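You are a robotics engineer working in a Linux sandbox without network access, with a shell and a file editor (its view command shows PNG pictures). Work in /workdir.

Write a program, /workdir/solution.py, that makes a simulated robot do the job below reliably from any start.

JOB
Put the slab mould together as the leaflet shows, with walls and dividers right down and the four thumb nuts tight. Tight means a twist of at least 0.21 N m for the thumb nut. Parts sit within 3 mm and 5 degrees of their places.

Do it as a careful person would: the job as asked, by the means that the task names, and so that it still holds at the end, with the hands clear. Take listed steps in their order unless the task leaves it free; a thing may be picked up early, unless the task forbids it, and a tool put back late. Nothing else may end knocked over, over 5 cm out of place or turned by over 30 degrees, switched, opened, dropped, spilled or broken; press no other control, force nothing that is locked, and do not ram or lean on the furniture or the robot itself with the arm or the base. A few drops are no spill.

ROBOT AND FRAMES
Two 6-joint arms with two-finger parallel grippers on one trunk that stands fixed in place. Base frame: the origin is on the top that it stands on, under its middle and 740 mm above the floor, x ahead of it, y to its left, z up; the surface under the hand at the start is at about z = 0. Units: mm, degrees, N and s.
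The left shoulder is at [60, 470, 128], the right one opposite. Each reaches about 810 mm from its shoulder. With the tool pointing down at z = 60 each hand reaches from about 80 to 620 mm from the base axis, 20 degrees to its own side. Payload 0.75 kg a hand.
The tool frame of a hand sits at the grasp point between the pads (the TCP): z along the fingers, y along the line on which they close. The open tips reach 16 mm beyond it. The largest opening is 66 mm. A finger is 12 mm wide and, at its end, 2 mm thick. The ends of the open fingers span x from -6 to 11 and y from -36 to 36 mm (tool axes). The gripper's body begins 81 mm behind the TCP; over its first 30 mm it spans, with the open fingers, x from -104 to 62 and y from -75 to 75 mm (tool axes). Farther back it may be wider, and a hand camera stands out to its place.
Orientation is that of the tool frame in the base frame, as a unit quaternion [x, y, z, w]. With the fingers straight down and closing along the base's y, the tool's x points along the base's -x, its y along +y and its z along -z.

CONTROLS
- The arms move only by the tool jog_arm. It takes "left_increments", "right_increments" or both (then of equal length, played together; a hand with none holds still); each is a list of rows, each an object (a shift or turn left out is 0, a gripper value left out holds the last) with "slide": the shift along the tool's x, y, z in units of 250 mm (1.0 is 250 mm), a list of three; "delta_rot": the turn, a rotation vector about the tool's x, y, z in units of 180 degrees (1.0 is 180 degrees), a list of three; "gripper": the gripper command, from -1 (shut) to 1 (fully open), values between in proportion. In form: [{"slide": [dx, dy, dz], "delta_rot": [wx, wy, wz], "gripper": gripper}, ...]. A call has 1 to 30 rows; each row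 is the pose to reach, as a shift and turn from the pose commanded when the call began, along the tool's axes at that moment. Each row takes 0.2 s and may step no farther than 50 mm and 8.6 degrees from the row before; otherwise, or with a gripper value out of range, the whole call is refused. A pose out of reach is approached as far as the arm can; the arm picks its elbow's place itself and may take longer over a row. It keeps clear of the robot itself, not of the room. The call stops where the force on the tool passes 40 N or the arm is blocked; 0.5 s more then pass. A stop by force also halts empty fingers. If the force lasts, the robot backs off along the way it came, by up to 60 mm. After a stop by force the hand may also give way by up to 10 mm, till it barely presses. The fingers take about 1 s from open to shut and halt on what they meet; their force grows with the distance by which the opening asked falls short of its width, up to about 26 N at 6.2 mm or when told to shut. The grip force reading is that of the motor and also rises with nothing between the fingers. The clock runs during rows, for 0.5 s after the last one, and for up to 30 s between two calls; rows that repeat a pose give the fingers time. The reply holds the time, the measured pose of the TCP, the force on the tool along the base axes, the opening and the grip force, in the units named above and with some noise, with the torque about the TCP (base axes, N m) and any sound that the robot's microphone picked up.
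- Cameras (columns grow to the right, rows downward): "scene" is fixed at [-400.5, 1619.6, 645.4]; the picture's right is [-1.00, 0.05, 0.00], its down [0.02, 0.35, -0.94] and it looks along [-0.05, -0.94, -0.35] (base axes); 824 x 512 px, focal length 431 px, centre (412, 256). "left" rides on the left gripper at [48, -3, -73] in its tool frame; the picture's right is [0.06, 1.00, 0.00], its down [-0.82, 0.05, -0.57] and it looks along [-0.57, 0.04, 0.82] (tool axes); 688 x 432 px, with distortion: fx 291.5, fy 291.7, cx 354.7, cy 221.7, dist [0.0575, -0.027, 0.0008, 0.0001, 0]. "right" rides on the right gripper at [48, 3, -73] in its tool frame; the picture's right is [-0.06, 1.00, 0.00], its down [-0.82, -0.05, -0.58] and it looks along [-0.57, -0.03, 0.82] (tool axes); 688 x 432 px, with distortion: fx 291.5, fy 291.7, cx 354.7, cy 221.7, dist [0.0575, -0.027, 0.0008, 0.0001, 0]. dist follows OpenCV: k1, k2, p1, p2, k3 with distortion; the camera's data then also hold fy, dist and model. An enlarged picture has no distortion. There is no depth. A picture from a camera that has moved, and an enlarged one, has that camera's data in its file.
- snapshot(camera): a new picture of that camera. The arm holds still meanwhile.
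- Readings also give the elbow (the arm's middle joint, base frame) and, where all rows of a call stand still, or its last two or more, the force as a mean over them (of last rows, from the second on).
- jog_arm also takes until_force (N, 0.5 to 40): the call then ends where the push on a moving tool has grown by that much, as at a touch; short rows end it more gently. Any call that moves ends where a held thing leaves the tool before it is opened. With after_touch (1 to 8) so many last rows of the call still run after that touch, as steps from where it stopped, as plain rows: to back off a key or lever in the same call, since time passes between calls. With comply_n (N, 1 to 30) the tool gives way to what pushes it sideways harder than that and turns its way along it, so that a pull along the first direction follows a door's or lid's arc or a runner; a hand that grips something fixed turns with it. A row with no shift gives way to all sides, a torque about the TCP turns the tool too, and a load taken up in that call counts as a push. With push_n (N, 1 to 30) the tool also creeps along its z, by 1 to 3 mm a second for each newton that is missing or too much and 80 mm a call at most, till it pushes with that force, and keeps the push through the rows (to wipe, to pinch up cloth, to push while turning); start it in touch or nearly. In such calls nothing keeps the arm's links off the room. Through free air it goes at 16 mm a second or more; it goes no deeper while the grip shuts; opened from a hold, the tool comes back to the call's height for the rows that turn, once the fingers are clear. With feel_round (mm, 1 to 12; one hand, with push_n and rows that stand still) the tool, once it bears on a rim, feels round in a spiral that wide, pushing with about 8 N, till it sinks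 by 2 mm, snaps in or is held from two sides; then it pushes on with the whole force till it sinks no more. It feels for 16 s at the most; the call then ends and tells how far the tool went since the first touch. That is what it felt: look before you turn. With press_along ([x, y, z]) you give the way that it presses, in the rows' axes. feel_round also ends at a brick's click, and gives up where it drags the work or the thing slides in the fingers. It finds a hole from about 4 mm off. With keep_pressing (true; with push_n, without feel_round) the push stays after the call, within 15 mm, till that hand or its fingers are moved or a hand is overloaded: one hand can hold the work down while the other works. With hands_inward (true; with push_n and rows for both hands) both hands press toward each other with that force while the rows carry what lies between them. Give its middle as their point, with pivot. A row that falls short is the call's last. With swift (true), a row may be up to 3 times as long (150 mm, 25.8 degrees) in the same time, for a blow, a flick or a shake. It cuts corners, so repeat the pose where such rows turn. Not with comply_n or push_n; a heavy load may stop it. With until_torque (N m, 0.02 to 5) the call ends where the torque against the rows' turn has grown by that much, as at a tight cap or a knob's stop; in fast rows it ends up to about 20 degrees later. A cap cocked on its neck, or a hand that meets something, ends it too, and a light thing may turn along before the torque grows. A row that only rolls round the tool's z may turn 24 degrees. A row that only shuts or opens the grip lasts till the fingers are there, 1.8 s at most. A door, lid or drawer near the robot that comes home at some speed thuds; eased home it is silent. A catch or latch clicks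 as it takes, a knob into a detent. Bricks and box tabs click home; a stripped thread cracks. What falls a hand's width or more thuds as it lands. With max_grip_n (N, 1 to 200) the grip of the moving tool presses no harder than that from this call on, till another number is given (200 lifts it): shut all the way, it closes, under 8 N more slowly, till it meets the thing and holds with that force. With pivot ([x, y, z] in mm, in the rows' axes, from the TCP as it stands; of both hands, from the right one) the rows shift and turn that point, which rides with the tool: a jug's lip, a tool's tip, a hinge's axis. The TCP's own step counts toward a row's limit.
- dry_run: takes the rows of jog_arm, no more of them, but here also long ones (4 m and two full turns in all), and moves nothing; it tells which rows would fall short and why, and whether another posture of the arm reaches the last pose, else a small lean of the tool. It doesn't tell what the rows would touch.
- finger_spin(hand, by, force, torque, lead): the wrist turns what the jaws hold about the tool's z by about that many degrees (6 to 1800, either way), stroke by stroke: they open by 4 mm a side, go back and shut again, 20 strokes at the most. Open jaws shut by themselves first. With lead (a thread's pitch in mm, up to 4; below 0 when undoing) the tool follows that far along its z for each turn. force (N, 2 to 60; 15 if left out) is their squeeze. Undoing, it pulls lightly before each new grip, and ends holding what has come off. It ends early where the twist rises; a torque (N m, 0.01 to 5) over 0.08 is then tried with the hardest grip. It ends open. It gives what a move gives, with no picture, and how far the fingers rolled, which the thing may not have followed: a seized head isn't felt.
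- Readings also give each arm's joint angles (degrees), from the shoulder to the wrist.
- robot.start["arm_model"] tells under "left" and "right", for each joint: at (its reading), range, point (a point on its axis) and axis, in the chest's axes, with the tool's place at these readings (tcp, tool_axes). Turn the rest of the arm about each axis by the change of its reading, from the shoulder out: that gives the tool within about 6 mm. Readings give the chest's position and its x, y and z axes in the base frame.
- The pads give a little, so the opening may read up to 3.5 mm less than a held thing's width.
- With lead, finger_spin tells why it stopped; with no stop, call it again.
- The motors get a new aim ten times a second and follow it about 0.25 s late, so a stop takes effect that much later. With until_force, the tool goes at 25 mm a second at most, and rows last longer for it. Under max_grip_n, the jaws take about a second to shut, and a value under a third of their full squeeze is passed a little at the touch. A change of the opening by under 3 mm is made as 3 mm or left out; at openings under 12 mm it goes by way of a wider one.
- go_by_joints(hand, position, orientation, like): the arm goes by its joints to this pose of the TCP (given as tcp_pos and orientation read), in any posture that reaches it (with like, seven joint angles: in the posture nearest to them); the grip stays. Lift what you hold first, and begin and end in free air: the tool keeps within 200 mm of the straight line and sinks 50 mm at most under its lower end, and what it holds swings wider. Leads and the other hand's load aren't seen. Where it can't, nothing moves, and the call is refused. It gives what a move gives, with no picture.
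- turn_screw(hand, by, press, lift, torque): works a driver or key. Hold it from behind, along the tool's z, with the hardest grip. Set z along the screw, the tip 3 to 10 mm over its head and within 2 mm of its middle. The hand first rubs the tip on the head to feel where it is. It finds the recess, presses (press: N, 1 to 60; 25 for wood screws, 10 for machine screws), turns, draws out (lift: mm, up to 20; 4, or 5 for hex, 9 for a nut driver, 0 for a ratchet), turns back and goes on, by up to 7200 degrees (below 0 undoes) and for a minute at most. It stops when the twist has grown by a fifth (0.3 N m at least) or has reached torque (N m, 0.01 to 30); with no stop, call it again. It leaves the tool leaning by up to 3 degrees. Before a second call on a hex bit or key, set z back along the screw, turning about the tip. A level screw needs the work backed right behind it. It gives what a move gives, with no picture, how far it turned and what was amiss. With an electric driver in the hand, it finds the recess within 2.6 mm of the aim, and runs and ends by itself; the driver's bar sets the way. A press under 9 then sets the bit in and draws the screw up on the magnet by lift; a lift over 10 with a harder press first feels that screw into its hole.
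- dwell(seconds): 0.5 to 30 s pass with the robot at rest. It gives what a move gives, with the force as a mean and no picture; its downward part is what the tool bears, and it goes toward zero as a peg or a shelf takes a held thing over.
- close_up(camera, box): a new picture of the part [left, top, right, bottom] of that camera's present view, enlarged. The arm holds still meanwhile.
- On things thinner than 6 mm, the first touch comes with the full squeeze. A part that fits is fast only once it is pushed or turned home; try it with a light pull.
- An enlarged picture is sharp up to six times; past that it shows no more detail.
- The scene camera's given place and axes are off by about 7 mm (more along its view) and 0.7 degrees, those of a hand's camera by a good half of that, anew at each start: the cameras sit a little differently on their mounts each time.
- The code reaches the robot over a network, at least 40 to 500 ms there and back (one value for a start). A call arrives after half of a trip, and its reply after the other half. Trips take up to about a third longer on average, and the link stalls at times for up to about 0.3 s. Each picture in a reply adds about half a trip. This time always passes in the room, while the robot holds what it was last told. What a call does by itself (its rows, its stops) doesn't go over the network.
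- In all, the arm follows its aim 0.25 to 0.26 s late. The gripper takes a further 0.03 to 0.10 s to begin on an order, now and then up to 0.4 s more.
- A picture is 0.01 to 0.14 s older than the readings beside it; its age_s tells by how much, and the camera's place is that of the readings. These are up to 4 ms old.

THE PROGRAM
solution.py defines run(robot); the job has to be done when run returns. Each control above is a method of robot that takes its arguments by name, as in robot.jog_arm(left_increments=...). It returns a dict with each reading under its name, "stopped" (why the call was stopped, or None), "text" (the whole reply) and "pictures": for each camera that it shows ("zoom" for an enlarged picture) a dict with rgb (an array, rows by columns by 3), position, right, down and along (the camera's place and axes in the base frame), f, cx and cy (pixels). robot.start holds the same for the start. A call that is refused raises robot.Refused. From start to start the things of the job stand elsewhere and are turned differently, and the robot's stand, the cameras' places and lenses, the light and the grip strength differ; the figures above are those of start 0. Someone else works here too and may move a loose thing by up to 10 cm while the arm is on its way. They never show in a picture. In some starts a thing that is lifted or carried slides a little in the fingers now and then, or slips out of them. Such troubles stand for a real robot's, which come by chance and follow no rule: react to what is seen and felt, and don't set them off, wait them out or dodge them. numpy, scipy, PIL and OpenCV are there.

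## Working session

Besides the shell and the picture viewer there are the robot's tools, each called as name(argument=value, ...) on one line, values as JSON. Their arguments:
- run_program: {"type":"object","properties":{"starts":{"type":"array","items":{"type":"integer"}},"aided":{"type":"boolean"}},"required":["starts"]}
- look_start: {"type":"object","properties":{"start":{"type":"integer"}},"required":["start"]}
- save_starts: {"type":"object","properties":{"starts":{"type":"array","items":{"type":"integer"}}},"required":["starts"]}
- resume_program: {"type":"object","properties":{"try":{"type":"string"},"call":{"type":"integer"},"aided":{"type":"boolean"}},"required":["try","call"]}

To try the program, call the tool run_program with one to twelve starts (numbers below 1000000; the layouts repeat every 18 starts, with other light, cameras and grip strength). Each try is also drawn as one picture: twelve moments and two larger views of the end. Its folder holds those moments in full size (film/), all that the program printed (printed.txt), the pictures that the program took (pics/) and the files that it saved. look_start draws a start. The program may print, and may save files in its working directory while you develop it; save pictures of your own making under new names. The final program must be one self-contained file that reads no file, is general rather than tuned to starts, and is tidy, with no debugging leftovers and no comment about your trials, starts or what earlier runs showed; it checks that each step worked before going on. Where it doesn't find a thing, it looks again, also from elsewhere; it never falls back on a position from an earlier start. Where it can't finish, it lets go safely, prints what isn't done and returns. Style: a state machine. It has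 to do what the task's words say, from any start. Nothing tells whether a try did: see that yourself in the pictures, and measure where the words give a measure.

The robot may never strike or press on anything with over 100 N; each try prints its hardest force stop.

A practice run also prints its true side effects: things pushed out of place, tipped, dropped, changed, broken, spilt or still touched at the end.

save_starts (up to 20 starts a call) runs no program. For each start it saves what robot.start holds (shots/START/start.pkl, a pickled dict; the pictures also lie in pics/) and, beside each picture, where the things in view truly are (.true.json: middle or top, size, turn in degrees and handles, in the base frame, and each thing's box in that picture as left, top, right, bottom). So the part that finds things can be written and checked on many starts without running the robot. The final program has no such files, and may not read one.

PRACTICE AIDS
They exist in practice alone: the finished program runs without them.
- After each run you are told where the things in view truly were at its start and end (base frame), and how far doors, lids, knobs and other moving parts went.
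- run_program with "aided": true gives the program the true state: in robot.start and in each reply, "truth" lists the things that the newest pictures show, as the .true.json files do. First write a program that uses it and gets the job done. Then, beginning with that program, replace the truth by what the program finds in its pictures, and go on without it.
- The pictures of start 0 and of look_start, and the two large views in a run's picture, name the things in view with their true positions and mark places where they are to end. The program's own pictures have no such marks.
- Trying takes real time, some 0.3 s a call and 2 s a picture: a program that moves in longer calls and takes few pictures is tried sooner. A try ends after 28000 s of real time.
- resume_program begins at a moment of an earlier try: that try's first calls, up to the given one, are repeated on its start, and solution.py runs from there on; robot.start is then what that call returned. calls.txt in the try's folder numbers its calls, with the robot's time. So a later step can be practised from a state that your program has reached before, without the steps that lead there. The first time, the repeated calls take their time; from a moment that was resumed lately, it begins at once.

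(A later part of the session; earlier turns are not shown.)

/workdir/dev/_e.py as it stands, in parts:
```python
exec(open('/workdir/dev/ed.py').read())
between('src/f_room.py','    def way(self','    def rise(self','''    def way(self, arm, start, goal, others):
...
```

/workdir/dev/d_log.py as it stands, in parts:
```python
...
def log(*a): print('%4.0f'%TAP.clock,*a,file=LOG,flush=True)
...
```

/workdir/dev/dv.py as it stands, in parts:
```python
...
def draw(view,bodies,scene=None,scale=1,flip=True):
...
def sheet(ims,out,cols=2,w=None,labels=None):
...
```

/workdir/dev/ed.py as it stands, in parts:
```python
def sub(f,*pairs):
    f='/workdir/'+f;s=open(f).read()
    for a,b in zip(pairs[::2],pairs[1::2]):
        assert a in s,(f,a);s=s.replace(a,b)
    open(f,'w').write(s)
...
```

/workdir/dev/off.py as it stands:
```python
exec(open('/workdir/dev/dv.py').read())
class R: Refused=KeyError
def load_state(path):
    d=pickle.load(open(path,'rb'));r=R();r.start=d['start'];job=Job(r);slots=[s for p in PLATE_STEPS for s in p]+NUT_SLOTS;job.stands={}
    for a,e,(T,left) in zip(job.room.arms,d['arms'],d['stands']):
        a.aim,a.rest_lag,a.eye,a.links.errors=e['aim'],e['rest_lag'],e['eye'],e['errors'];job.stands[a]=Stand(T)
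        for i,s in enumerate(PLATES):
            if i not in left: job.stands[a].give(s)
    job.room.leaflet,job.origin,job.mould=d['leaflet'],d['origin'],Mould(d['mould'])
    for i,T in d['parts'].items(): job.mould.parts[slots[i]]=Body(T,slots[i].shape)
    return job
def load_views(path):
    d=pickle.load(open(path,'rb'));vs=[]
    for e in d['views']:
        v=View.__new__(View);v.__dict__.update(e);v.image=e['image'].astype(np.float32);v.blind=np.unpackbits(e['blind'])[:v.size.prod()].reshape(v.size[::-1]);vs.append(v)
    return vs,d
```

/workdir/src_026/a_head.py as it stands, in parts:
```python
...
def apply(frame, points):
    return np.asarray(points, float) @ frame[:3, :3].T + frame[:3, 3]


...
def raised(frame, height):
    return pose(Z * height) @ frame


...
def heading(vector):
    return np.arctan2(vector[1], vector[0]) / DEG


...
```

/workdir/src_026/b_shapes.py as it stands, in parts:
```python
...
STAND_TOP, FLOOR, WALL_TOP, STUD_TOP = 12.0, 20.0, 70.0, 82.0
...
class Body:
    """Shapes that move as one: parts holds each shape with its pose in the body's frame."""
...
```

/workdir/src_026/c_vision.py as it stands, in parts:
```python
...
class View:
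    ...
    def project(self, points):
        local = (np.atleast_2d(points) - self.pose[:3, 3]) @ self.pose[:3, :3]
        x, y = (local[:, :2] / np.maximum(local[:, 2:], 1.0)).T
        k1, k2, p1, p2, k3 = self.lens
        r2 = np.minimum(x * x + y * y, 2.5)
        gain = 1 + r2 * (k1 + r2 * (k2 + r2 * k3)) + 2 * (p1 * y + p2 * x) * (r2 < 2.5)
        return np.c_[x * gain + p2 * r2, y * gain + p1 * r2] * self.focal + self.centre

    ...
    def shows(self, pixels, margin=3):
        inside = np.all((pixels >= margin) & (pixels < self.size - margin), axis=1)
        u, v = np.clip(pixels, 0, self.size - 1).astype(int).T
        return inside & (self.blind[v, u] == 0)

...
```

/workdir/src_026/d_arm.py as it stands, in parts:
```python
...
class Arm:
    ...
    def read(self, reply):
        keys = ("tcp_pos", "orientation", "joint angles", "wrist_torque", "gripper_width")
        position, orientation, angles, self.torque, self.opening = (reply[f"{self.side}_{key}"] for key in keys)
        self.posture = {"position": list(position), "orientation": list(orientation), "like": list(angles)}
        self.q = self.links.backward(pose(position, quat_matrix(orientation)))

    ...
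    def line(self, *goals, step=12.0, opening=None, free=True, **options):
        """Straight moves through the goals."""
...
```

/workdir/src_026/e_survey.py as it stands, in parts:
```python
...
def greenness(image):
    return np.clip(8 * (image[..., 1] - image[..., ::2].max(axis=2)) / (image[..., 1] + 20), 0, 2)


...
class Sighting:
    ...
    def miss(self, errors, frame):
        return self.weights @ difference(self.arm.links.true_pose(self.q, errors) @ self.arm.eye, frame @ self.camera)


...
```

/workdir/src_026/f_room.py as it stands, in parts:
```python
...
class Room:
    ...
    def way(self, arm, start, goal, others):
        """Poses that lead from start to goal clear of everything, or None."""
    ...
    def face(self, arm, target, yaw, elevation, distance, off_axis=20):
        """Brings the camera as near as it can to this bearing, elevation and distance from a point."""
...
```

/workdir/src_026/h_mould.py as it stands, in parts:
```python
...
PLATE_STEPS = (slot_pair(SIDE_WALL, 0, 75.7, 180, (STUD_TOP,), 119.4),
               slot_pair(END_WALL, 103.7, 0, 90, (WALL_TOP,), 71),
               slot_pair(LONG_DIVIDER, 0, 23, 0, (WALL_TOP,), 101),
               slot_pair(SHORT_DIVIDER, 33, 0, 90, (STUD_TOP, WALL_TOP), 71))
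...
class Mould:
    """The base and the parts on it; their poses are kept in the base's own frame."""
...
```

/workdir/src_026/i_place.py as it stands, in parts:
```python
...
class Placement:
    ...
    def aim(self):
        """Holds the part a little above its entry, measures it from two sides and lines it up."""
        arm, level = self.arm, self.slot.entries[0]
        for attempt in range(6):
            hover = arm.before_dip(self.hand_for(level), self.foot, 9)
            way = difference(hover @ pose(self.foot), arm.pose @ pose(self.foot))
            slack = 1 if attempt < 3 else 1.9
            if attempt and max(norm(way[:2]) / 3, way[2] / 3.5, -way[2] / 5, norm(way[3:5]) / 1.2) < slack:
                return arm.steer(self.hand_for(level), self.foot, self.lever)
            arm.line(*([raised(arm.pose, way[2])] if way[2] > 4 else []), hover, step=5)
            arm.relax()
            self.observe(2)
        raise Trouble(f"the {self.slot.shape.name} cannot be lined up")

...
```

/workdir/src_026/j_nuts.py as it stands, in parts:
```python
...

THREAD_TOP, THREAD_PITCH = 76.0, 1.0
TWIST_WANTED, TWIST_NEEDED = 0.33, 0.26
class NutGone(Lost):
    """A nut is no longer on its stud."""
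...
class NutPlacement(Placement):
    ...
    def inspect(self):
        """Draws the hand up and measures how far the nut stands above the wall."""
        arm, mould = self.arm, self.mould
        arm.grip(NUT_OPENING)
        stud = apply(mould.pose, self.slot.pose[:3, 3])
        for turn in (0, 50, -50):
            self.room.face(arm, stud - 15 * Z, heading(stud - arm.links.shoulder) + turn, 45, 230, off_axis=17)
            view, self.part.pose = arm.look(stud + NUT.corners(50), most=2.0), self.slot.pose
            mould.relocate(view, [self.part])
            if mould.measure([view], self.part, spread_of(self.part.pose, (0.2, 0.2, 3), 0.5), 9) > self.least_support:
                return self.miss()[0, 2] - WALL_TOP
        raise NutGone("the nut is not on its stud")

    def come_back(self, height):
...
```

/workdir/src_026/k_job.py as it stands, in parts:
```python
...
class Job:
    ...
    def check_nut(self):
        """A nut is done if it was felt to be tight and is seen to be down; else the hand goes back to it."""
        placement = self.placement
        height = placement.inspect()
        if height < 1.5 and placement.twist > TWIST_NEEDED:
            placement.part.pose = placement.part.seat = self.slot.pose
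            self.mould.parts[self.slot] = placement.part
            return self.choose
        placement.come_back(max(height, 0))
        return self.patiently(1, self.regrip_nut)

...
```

View /workdir/v/a.jpg

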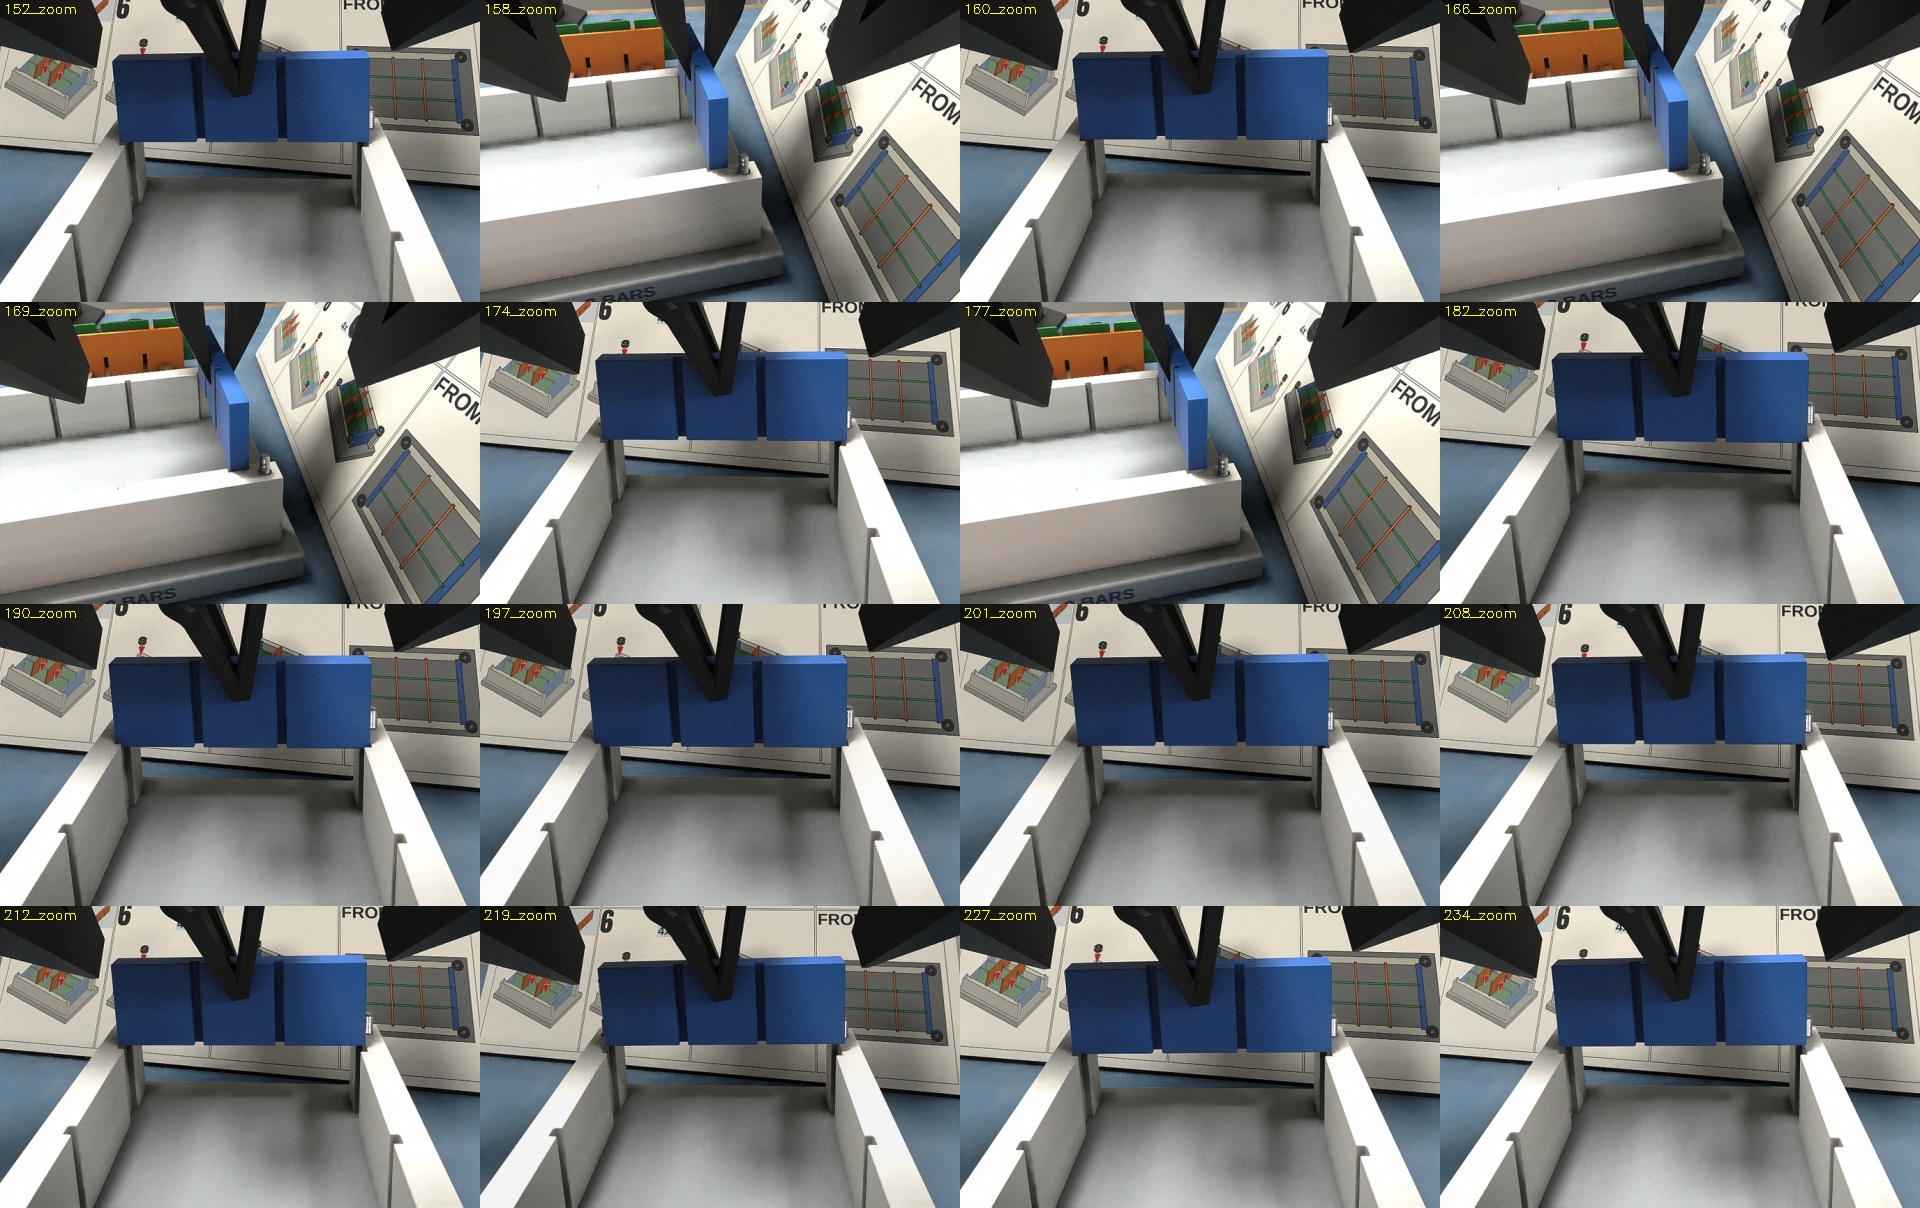

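```bash
cd /workdir && cat dev/ed.py && cat > /tmp/e.py <<'E'
exec(open('/workdir/dev/ed.py').read())
sub('i_place','''        arm, level = self.arm, self.slot.entries[0]
        for attempt in range(6):''','''        arm, level, sag = self.arm, self.slot.entries[0], 0.0
        for attempt in range(6):''')
sub('i_place','''            arm.line(*([raised(arm.pose, way[2])] if way[2] > 4 else []), hover, step=5)
''','''            sag = np.clip(sag + 0.6 * way[2], 0, 10) if attempt else 0.0
            arm.line(*([raised(arm.pose, way[2] + sag)] if way[2] > 4 else []), raised(hover, sag), step=5)
''')
sub('j_nuts','''        """Draws the hand up and measures how far the nut stands above the wall."""
        arm, mould = self.arm, self.mould
''','''        """Draws the hand up and measures how far the nut stands above the wall, in doubt from several sides."""
        arm, mould, heights = self.arm, self.mould, []
''')
sub('j_nuts','''        for turn in (0, 50, -50):
            self.room.face(arm, stud - 15 * Z, heading(stud - arm.links.shoulder) + turn, 45, 230, off_axis=17)
''','''        for turn, elevation in ((0, 45), (50, 38), (-50, 38)):
            self.room.face(arm, stud - 15 * Z, heading(stud - arm.links.shoulder) + turn, elevation, 230, off_axis=17)
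''')
sub('j_nuts','''                return self.miss()[0, 2] - WALL_TOP
        raise NutGone("the nut is not on its stud")
''','''                heights.append(self.miss()[0, 2] - WALL_TOP)
                if heights[-1] < NUT_DOWN:
                    break
        if not heights:
            raise NutGone("the nut is not on its stud")
        return min(heights)
''')
sub('j_nuts','THREAD_TOP, THREAD_PITCH = 76.0, 1.0','THREAD_TOP, THREAD_PITCH, NUT_DOWN = 76.0, 1.0, 1.5')
sub('k_job','if height < 1.5 and','if height < NUT_DOWN and')
E
python3 /tmp/e.py; grep -h DROP runs/027_start[5-8]*/log.txt
```

```text
def sub(f,*pairs):
    f='/workdir/'+f;s=open(f).read()
    for a,b in zip(pairs[::2],pairs[1::2]):
        assert a in s,(f,a);s=s.replace(a,b)
    open(f,'w').write(s)
def between(f,a,b,new):
    f='/workdir/'+f;s=open(f).read();i=s.index(a);j=s.index(b,i) if b else len(s);open(f,'w').write(s[:i]+new+s[j:])
 129 DROP left side wall 65 361 304 152 [('side ', '351 332 51', 170.0, 0)]
 191 DROP right side wall 159 320 -157 155 [('side ', '337 -200 99', -33.0, 0)]
 155 DROP left side wall 92 333 326 150 [('side ', '317 375 51', 177.0, 0)]
 209 DROP right side wall 40 330 -222 143 [('side ', '330 -263 37', 0.0, 0)]
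 100 DROP left side wall 181 287 152 150 [('side ', '265 207 51', 168.0, 0)]
 150 DROP right side wall 128 291 -203 143 [('side ', '292 -247 49', 0.0, 42)]
 118 DROP left side wall 133 324 220 144 [('side ', '311 273 50', 177.0, 37)]
 168 DROP right side wall 63 334 -251 146 [('side ', '332 -293 51', 0.0, 0)]
 130 DROP left side wall 128 270 214 153 [('side ', '269 265 49', -173.0, 42)]
 182 DROP right side wall 104 294 -213 149 [('side ', '258 -308 34', -10.0, 90)]
 279 DROP left end wall 142 369 165 164 [('end w', '364 217 42', 165.0, 48)]
 334 DROP right end wall 105 303 -167 144 [('end w', '336 -114 6', 10.0, 90)]
 278 DROP left end wall 143 335 177 167 [('end w', '345 184 42', -74.0, 100)]
 340 DROP right end wall 36 284 -231 140 [('end w', '284 -255 51', 6.0, 0)]
 278 DROP left end wall 64 324 243 141 [('end w', '337 289 51', 179.0, 0)]
 331 DROP right end wall 131 277 -144 138 [('end w', '312 -196 51', -5.0, 0)]
 389 DROP left long divider 154 274 90 158 [('long ', '276 110 103', -92.0, 1)]
 443 DROP right long divider 102 290 -134 155 [('long ', '349 -138 15', 7.0, 63)]
 516 DROP left short divider 74 312 148 145 [('short', '351 165 15', 176.0, 68)]
 567 DROP right short divider 166 258 -31 141 [('short', '396 -62 13', -10.0, 90)]Traceback (most recent call last):
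  File "/tmp/e.py", line 2, in <module>
    sub('i_place','''        arm, level = self.arm, self.slot.entries[0]
    ~~~^^^^^^^^^^^^^^^^^^^^^^^^^^^^^^^^^^^^^^^^^^^^^^^^^^^^^^^^^^^^^^^^^
            for attempt in range(6):''','''        arm, level, sag = self.arm, self.slot.entries[0], 0.0
            ^^^^^^^^^^^^^^^^^^^^^^^^^^^^^^^^^^^^^^^^^^^^^^^^^^^^^^^^^^^^^^^^^^^^^^^^^^^^^^^^^^^^^^^^^^^^
            for attempt in range(6):''')
            ^^^^^^^^^^^^^^^^^^^^^^^^^^^^
  File "<string>", line 2, in sub
FileNotFoundError: [Errno 2] No such file or directory: '/workdir/i_place'
```

```bash
cd /workdir && cat > /tmp/t2.py <<'E'
exec(open('/workdir/dev/off.py').read())
fs=sorted(glob.glob('runs/027_start*/drop_*.pkl'));ims=[];lab=[]
for f in fs:
    vs,d=load_views(f)
    v=vs[0];im=draw(v,[]);ims.append(im[60:,90:-90]);lab.append(f[14:18]+' '+d['side']+' '+d['shape']+' %d'%len(vs))
sheet(ims,'v/a.jpg',5,400,lab)
E
python3 /tmp/t2.py
```

```text
(no output)
```

View /workdir/v/a.jpg

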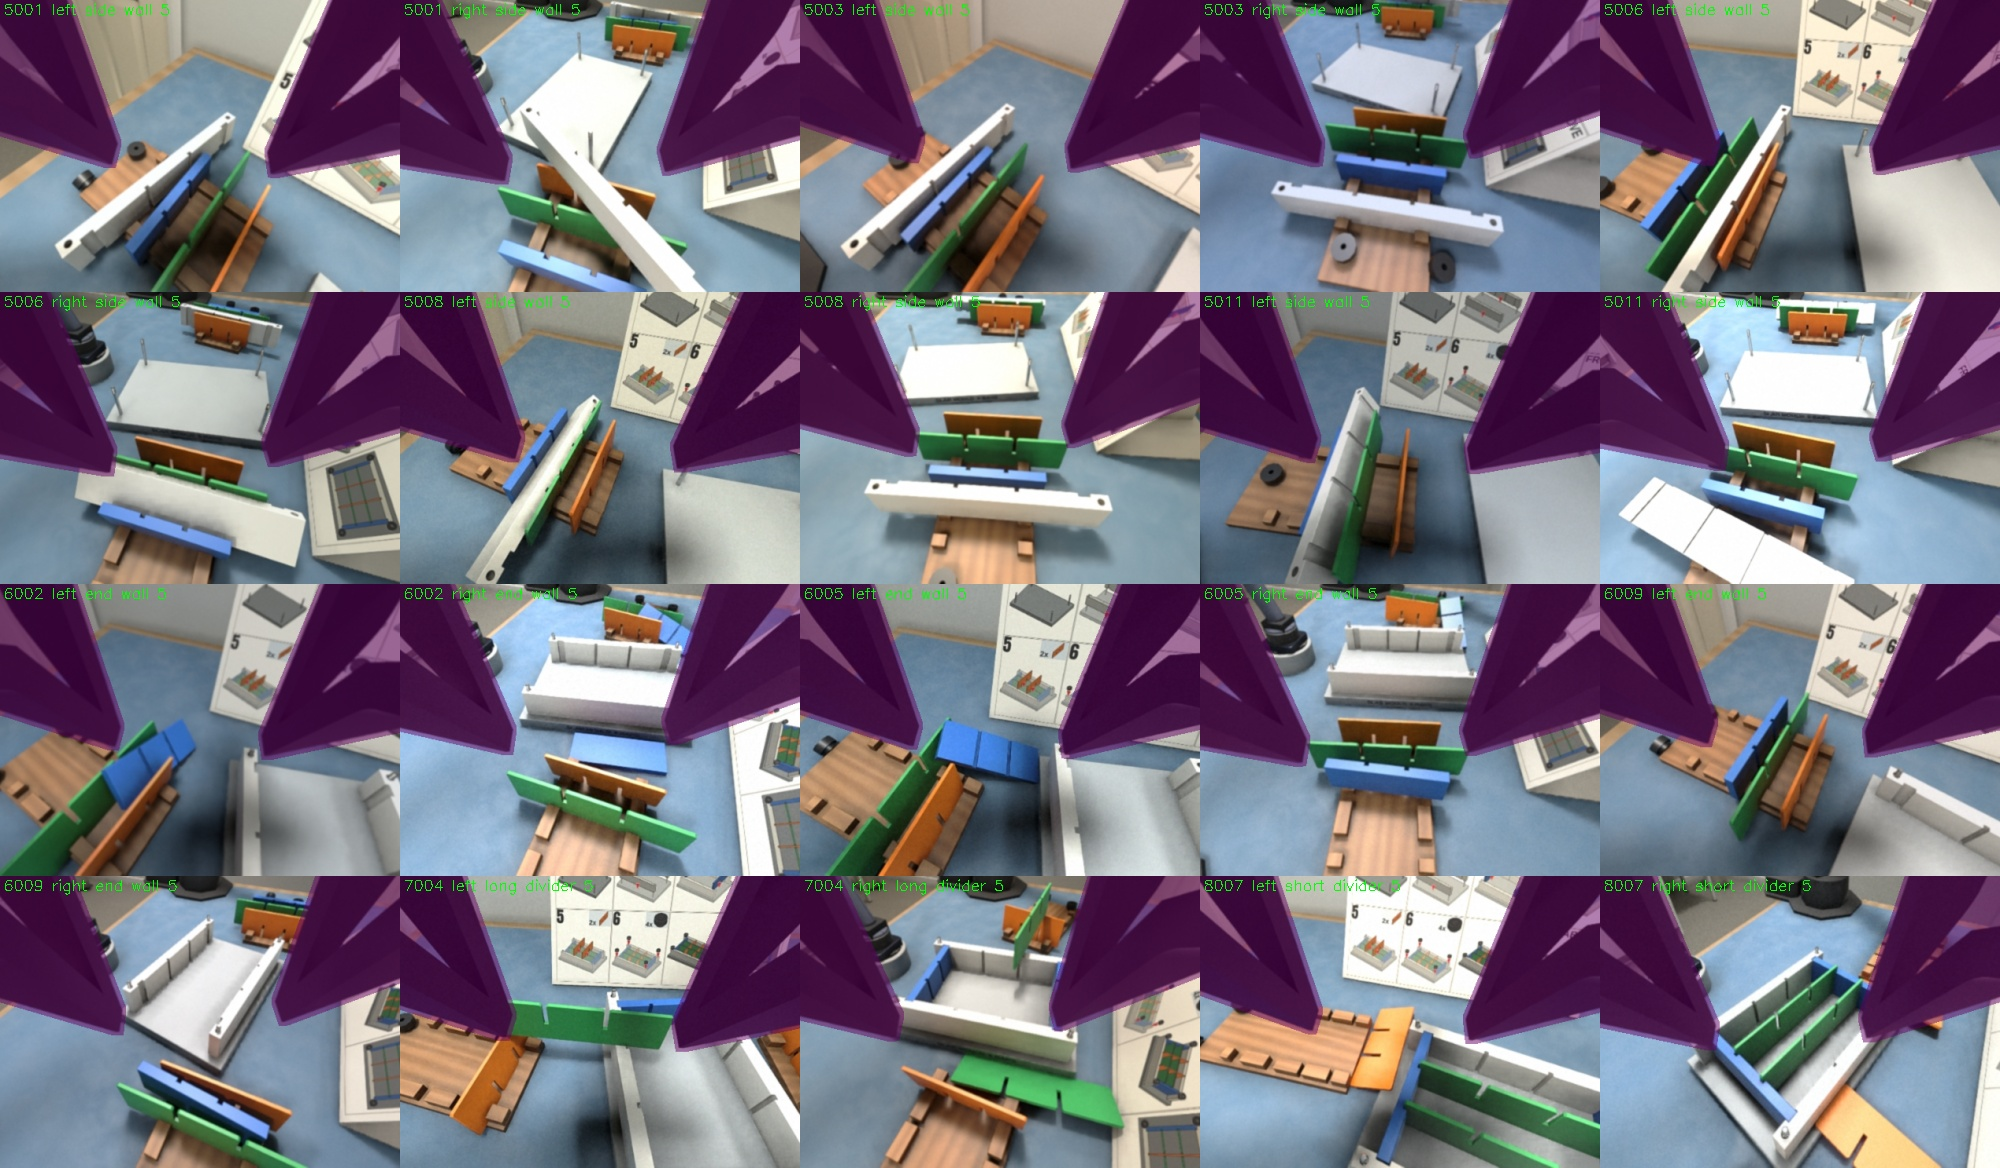

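```bash
cd /workdir && sed -i "s#sub('i_place'#sub('src/i_place.py'#; s#sub('j_nuts'#sub('src/j_nuts.py'#; s#sub('k_job'#sub('src/k_job.py'#" /tmp/e.py && python3 /tmp/e.py && git diff --stat 2>/dev/null; diff -r src src_026 | head -60
cat > /tmp/t3.py <<'E'
exec(open('/workdir/dev/off.py').read())
fs=sorted(glob.glob('runs/027_start*/drop_*.pkl'));ims=[];lab=[]
for f in fs[::2]:
    vs,d=load_views(f)
    v=vs[1];im=draw(v,[]);I=v.image
    h=np.log((I[...,0]+8)/(I[...,2]+8));g=greenness(I);o=np.zeros(I.shape,np.uint8)
    o[h<-0.8]=(255,0,0);o[abs(h-.02)<.22]=(255,255,255);o[h>.95]=(0,128,255);o[g>.5]=(0,255,0);o[I.max(2)<35]=(60,60,60);o[v.blind>0]=(60,0,60)
    ims+=[im[60:,90:-90],o[::-1,::-1][60:,90:-90]]
sheet(ims,'v/a.jpg',4,450)
E
python3 /tmp/t3.py
```

```text
diff -r src/i_place.py src_026/i_place.py
102c102
<         arm, level, sag = self.arm, self.slot.entries[0], 0.0
---
>         arm, level = self.arm, self.slot.entries[0]
109,110c109
<             sag = np.clip(sag + 0.6 * way[2], 0, 10) if attempt else 0.0
<             arm.line(*([raised(arm.pose, way[2] + sag)] if way[2] > 4 else []), raised(hover, sag), step=5)
---
>             arm.line(*([raised(arm.pose, way[2])] if way[2] > 4 else []), hover, step=5)
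diff -r src/j_nuts.py src_026/j_nuts.py
309c309
< THREAD_TOP, THREAD_PITCH, NUT_DOWN = 76.0, 1.0, 1.5
---
> THREAD_TOP, THREAD_PITCH = 76.0, 1.0
404,405c404,405
<         """Draws the hand up and measures how far the nut stands above the wall, in doubt from several sides."""
<         arm, mould, heights = self.arm, self.mould, []
---
>         """Draws the hand up and measures how far the nut stands above the wall."""
>         arm, mould = self.arm, self.mould
408,409c408,409
<         for turn, elevation in ((0, 45), (50, 38), (-50, 38)):
<             self.room.face(arm, stud - 15 * Z, heading(stud - arm.links.shoulder) + turn, elevation, 230, off_axis=17)
---
>         for turn in (0, 50, -50):
>             self.room.face(arm, stud - 15 * Z, heading(stud - arm.links.shoulder) + turn, 45, 230, off_axis=17)
413,418c413,414
<                 heights.append(self.miss()[0, 2] - WALL_TOP)
<                 if heights[-1] < NUT_DOWN:
<                     break
<         if not heights:
<             raise NutGone("the nut is not on its stud")
<         return min(heights)
---
>                 return self.miss()[0, 2] - WALL_TOP
>         raise NutGone("the nut is not on its stud")
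diff -r src/k_job.py src_026/k_job.py
239c239
<         if height < NUT_DOWN and placement.twist > TWIST_NEEDED:
---
>         if height < 1.5 and placement.twist > TWIST_NEEDED:
```

View /workdir/v/a.jpg

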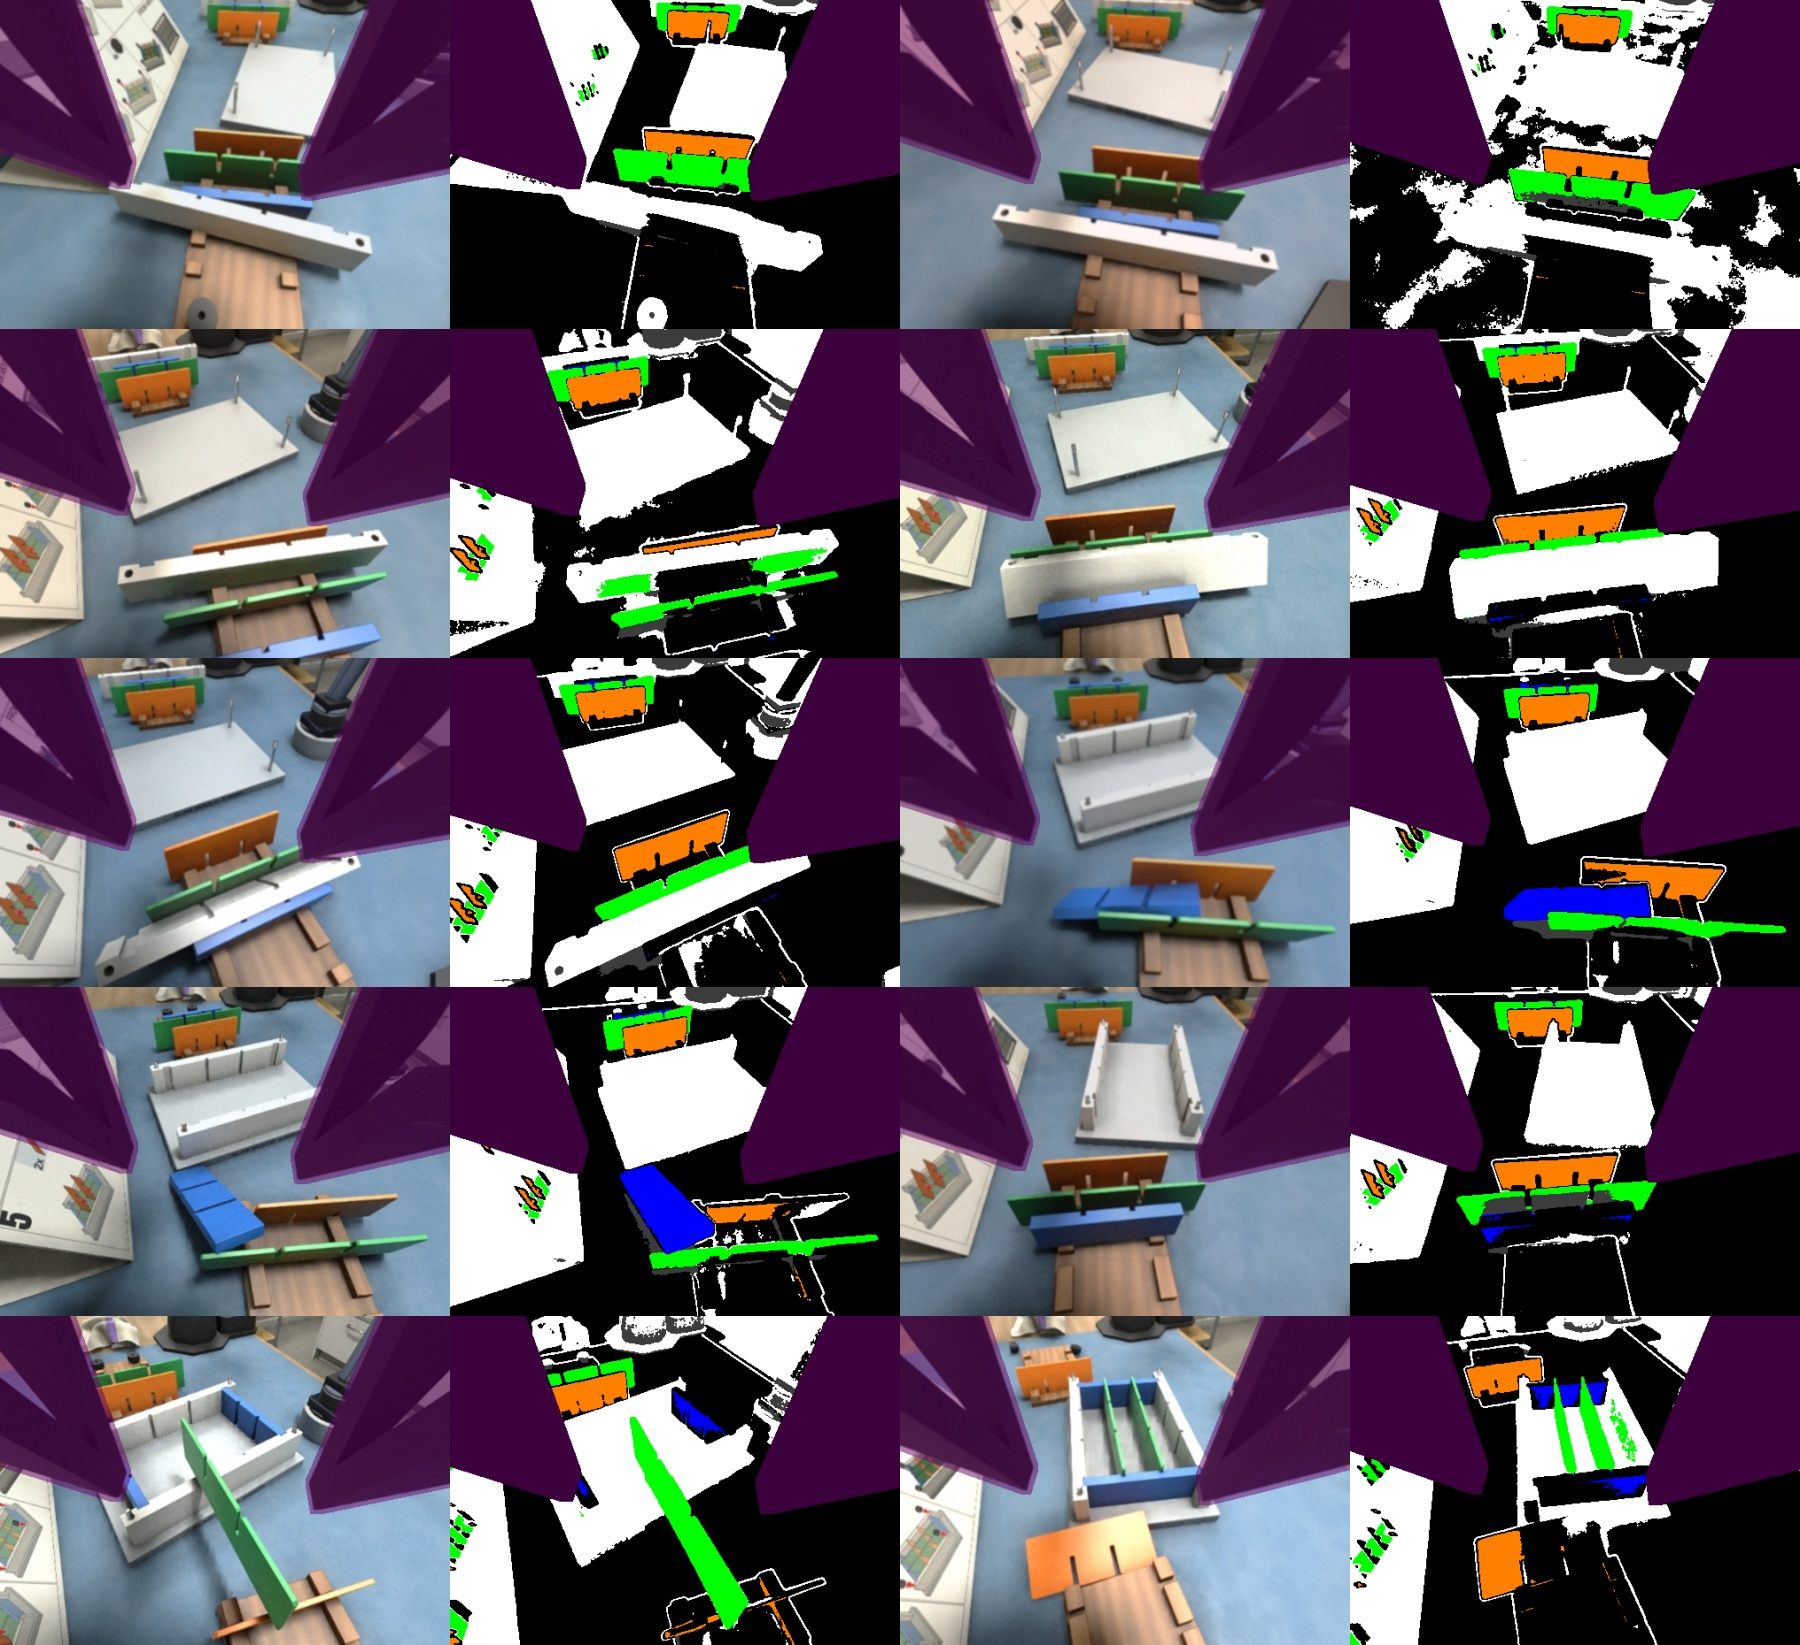

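```bash
cd /workdir && cat > dev/t_stray.py <<'E'
exec(open('/workdir/dev/off.py').read())
def load_drop(f):
    vs,d=load_views(f);m=Mould(d['mould']);slots=[s for p in PLATE_STEPS for s in p]
    for i,T in d['parts'].items(): m.parts[slots[i]]=Body(T,slots[i].shape)
    return vs,d,m
FS=sorted(glob.glob('/workdir/runs/*/drop_*.pkl'))
E
cat > /tmp/t3.py <<'E'
exec(open('/workdir/dev/t_stray.py').read())
ims=[]
for f in FS:
    vs,d,m=load_drop(f)
    H=[np.log((v.image[...,0]+8)/(v.image[...,2]+8)) for v in vs]
    def at(P):
        out=[]
        for v,h in zip(vs,H):
            px=v.project(P);k=v.shows(px);u,w=px[k].astype(int).T;out+=list(h[w,u])
        return np.array(out)
    g=np.array([(x,y,0) for x in range(-250,251,25) for y in range(-250,251,25)])
    mat=at(g+np.r_[d['last'][:2,3],0]);base=at(apply(m.pose,[(x,y,20) for x in range(-100,101,20) for y in range(-60,61,20)]))
    print(f[18:32],d['side'],'mat',np.percentile(mat,[10,25,50]),'base',len(base),np.percentile(base,[25,50,75]))
    a,b=np.percentile(mat,25),np.median(base)
    if FS.index(f)%2==0:
        v=vs[1];u=(H[1]-b)/(b-a);o=cv2.applyColorMap(np.clip((u+3)*36,0,255).astype(np.uint8),cv2.COLORMAP_TURBO);o[v.blind>0]=0
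        ims.append(o[::-1,::-1][60:,90:-90])
sheet(ims,'v/a.jpg',4,450)
E
python3 /tmp/t3.py
```

```text
start5001/drop left mat [-0.31 -0.29 -0.15] base 141 [0.01 0.02 0.03]
start5001/drop right mat [-0.3  -0.27 -0.19] base 196 [0.01 0.02 0.03]
start5003/drop left mat [-0.24 -0.22 -0.18] base 127 [0.09 0.09 0.1 ]
start5003/drop right mat [-0.42 -0.39 -0.34] base 159 [-0.09 -0.09 -0.08]
start5006/drop left mat [-0.27 -0.25 -0.19] base 230 [0.06 0.06 0.06]
start5006/drop right mat [-0.34 -0.31 -0.05] base 203 [-0.01 -0.   -0.  ]
start5008/drop left mat [-0.32 -0.29 -0.23] base 163 [0.02 0.03 0.03]
start5008/drop right mat [-0.25 -0.22 -0.18] base 144 [0.01 0.04 0.08]
start5011/drop left mat [-0.39 -0.37 -0.26] base 217 [-0.08 -0.07 -0.07]
start5011/drop right mat [-0.35 -0.32 -0.27] base 184 [-0.  0.  0.]
start6002/drop left mat [-0.39 -0.36 -0.3 ] base 207 [-0.04 -0.04 -0.03]
start6002/drop right mat [-0.38 -0.35 -0.27] base 240 [-0.04 -0.01  0.  ]
start6005/drop left mat [-0.39 -0.36 -0.18] base 204 [-0.05 -0.04 -0.01]
start6005/drop right mat [-0.34 -0.31 -0.27] base 192 [0.   0.   0.02]
start6009/drop left mat [-0.32 -0.3  -0.26] base 133 [0.02 0.02 0.02]
start6009/drop right mat [-0.33 -0.3  -0.26] base 271 [-0.  0.  0.]
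start7004/drop left mat [-0.36 -0.33 -0.27] base 280 [-0.06 -0.03 -0.02]
start7004/drop right mat [-0.28 -0.24  0.01] base 306 [0.01 0.05 0.06]
start8007/drop left mat [-0.34 -0.31 -0.15] base 252 [-0.2  -0.09 -0.  ]
start8007/drop right mat [-0.37 -0.34 -0.2 ] base 355 [-0.16 -0.05 -0.02]
```

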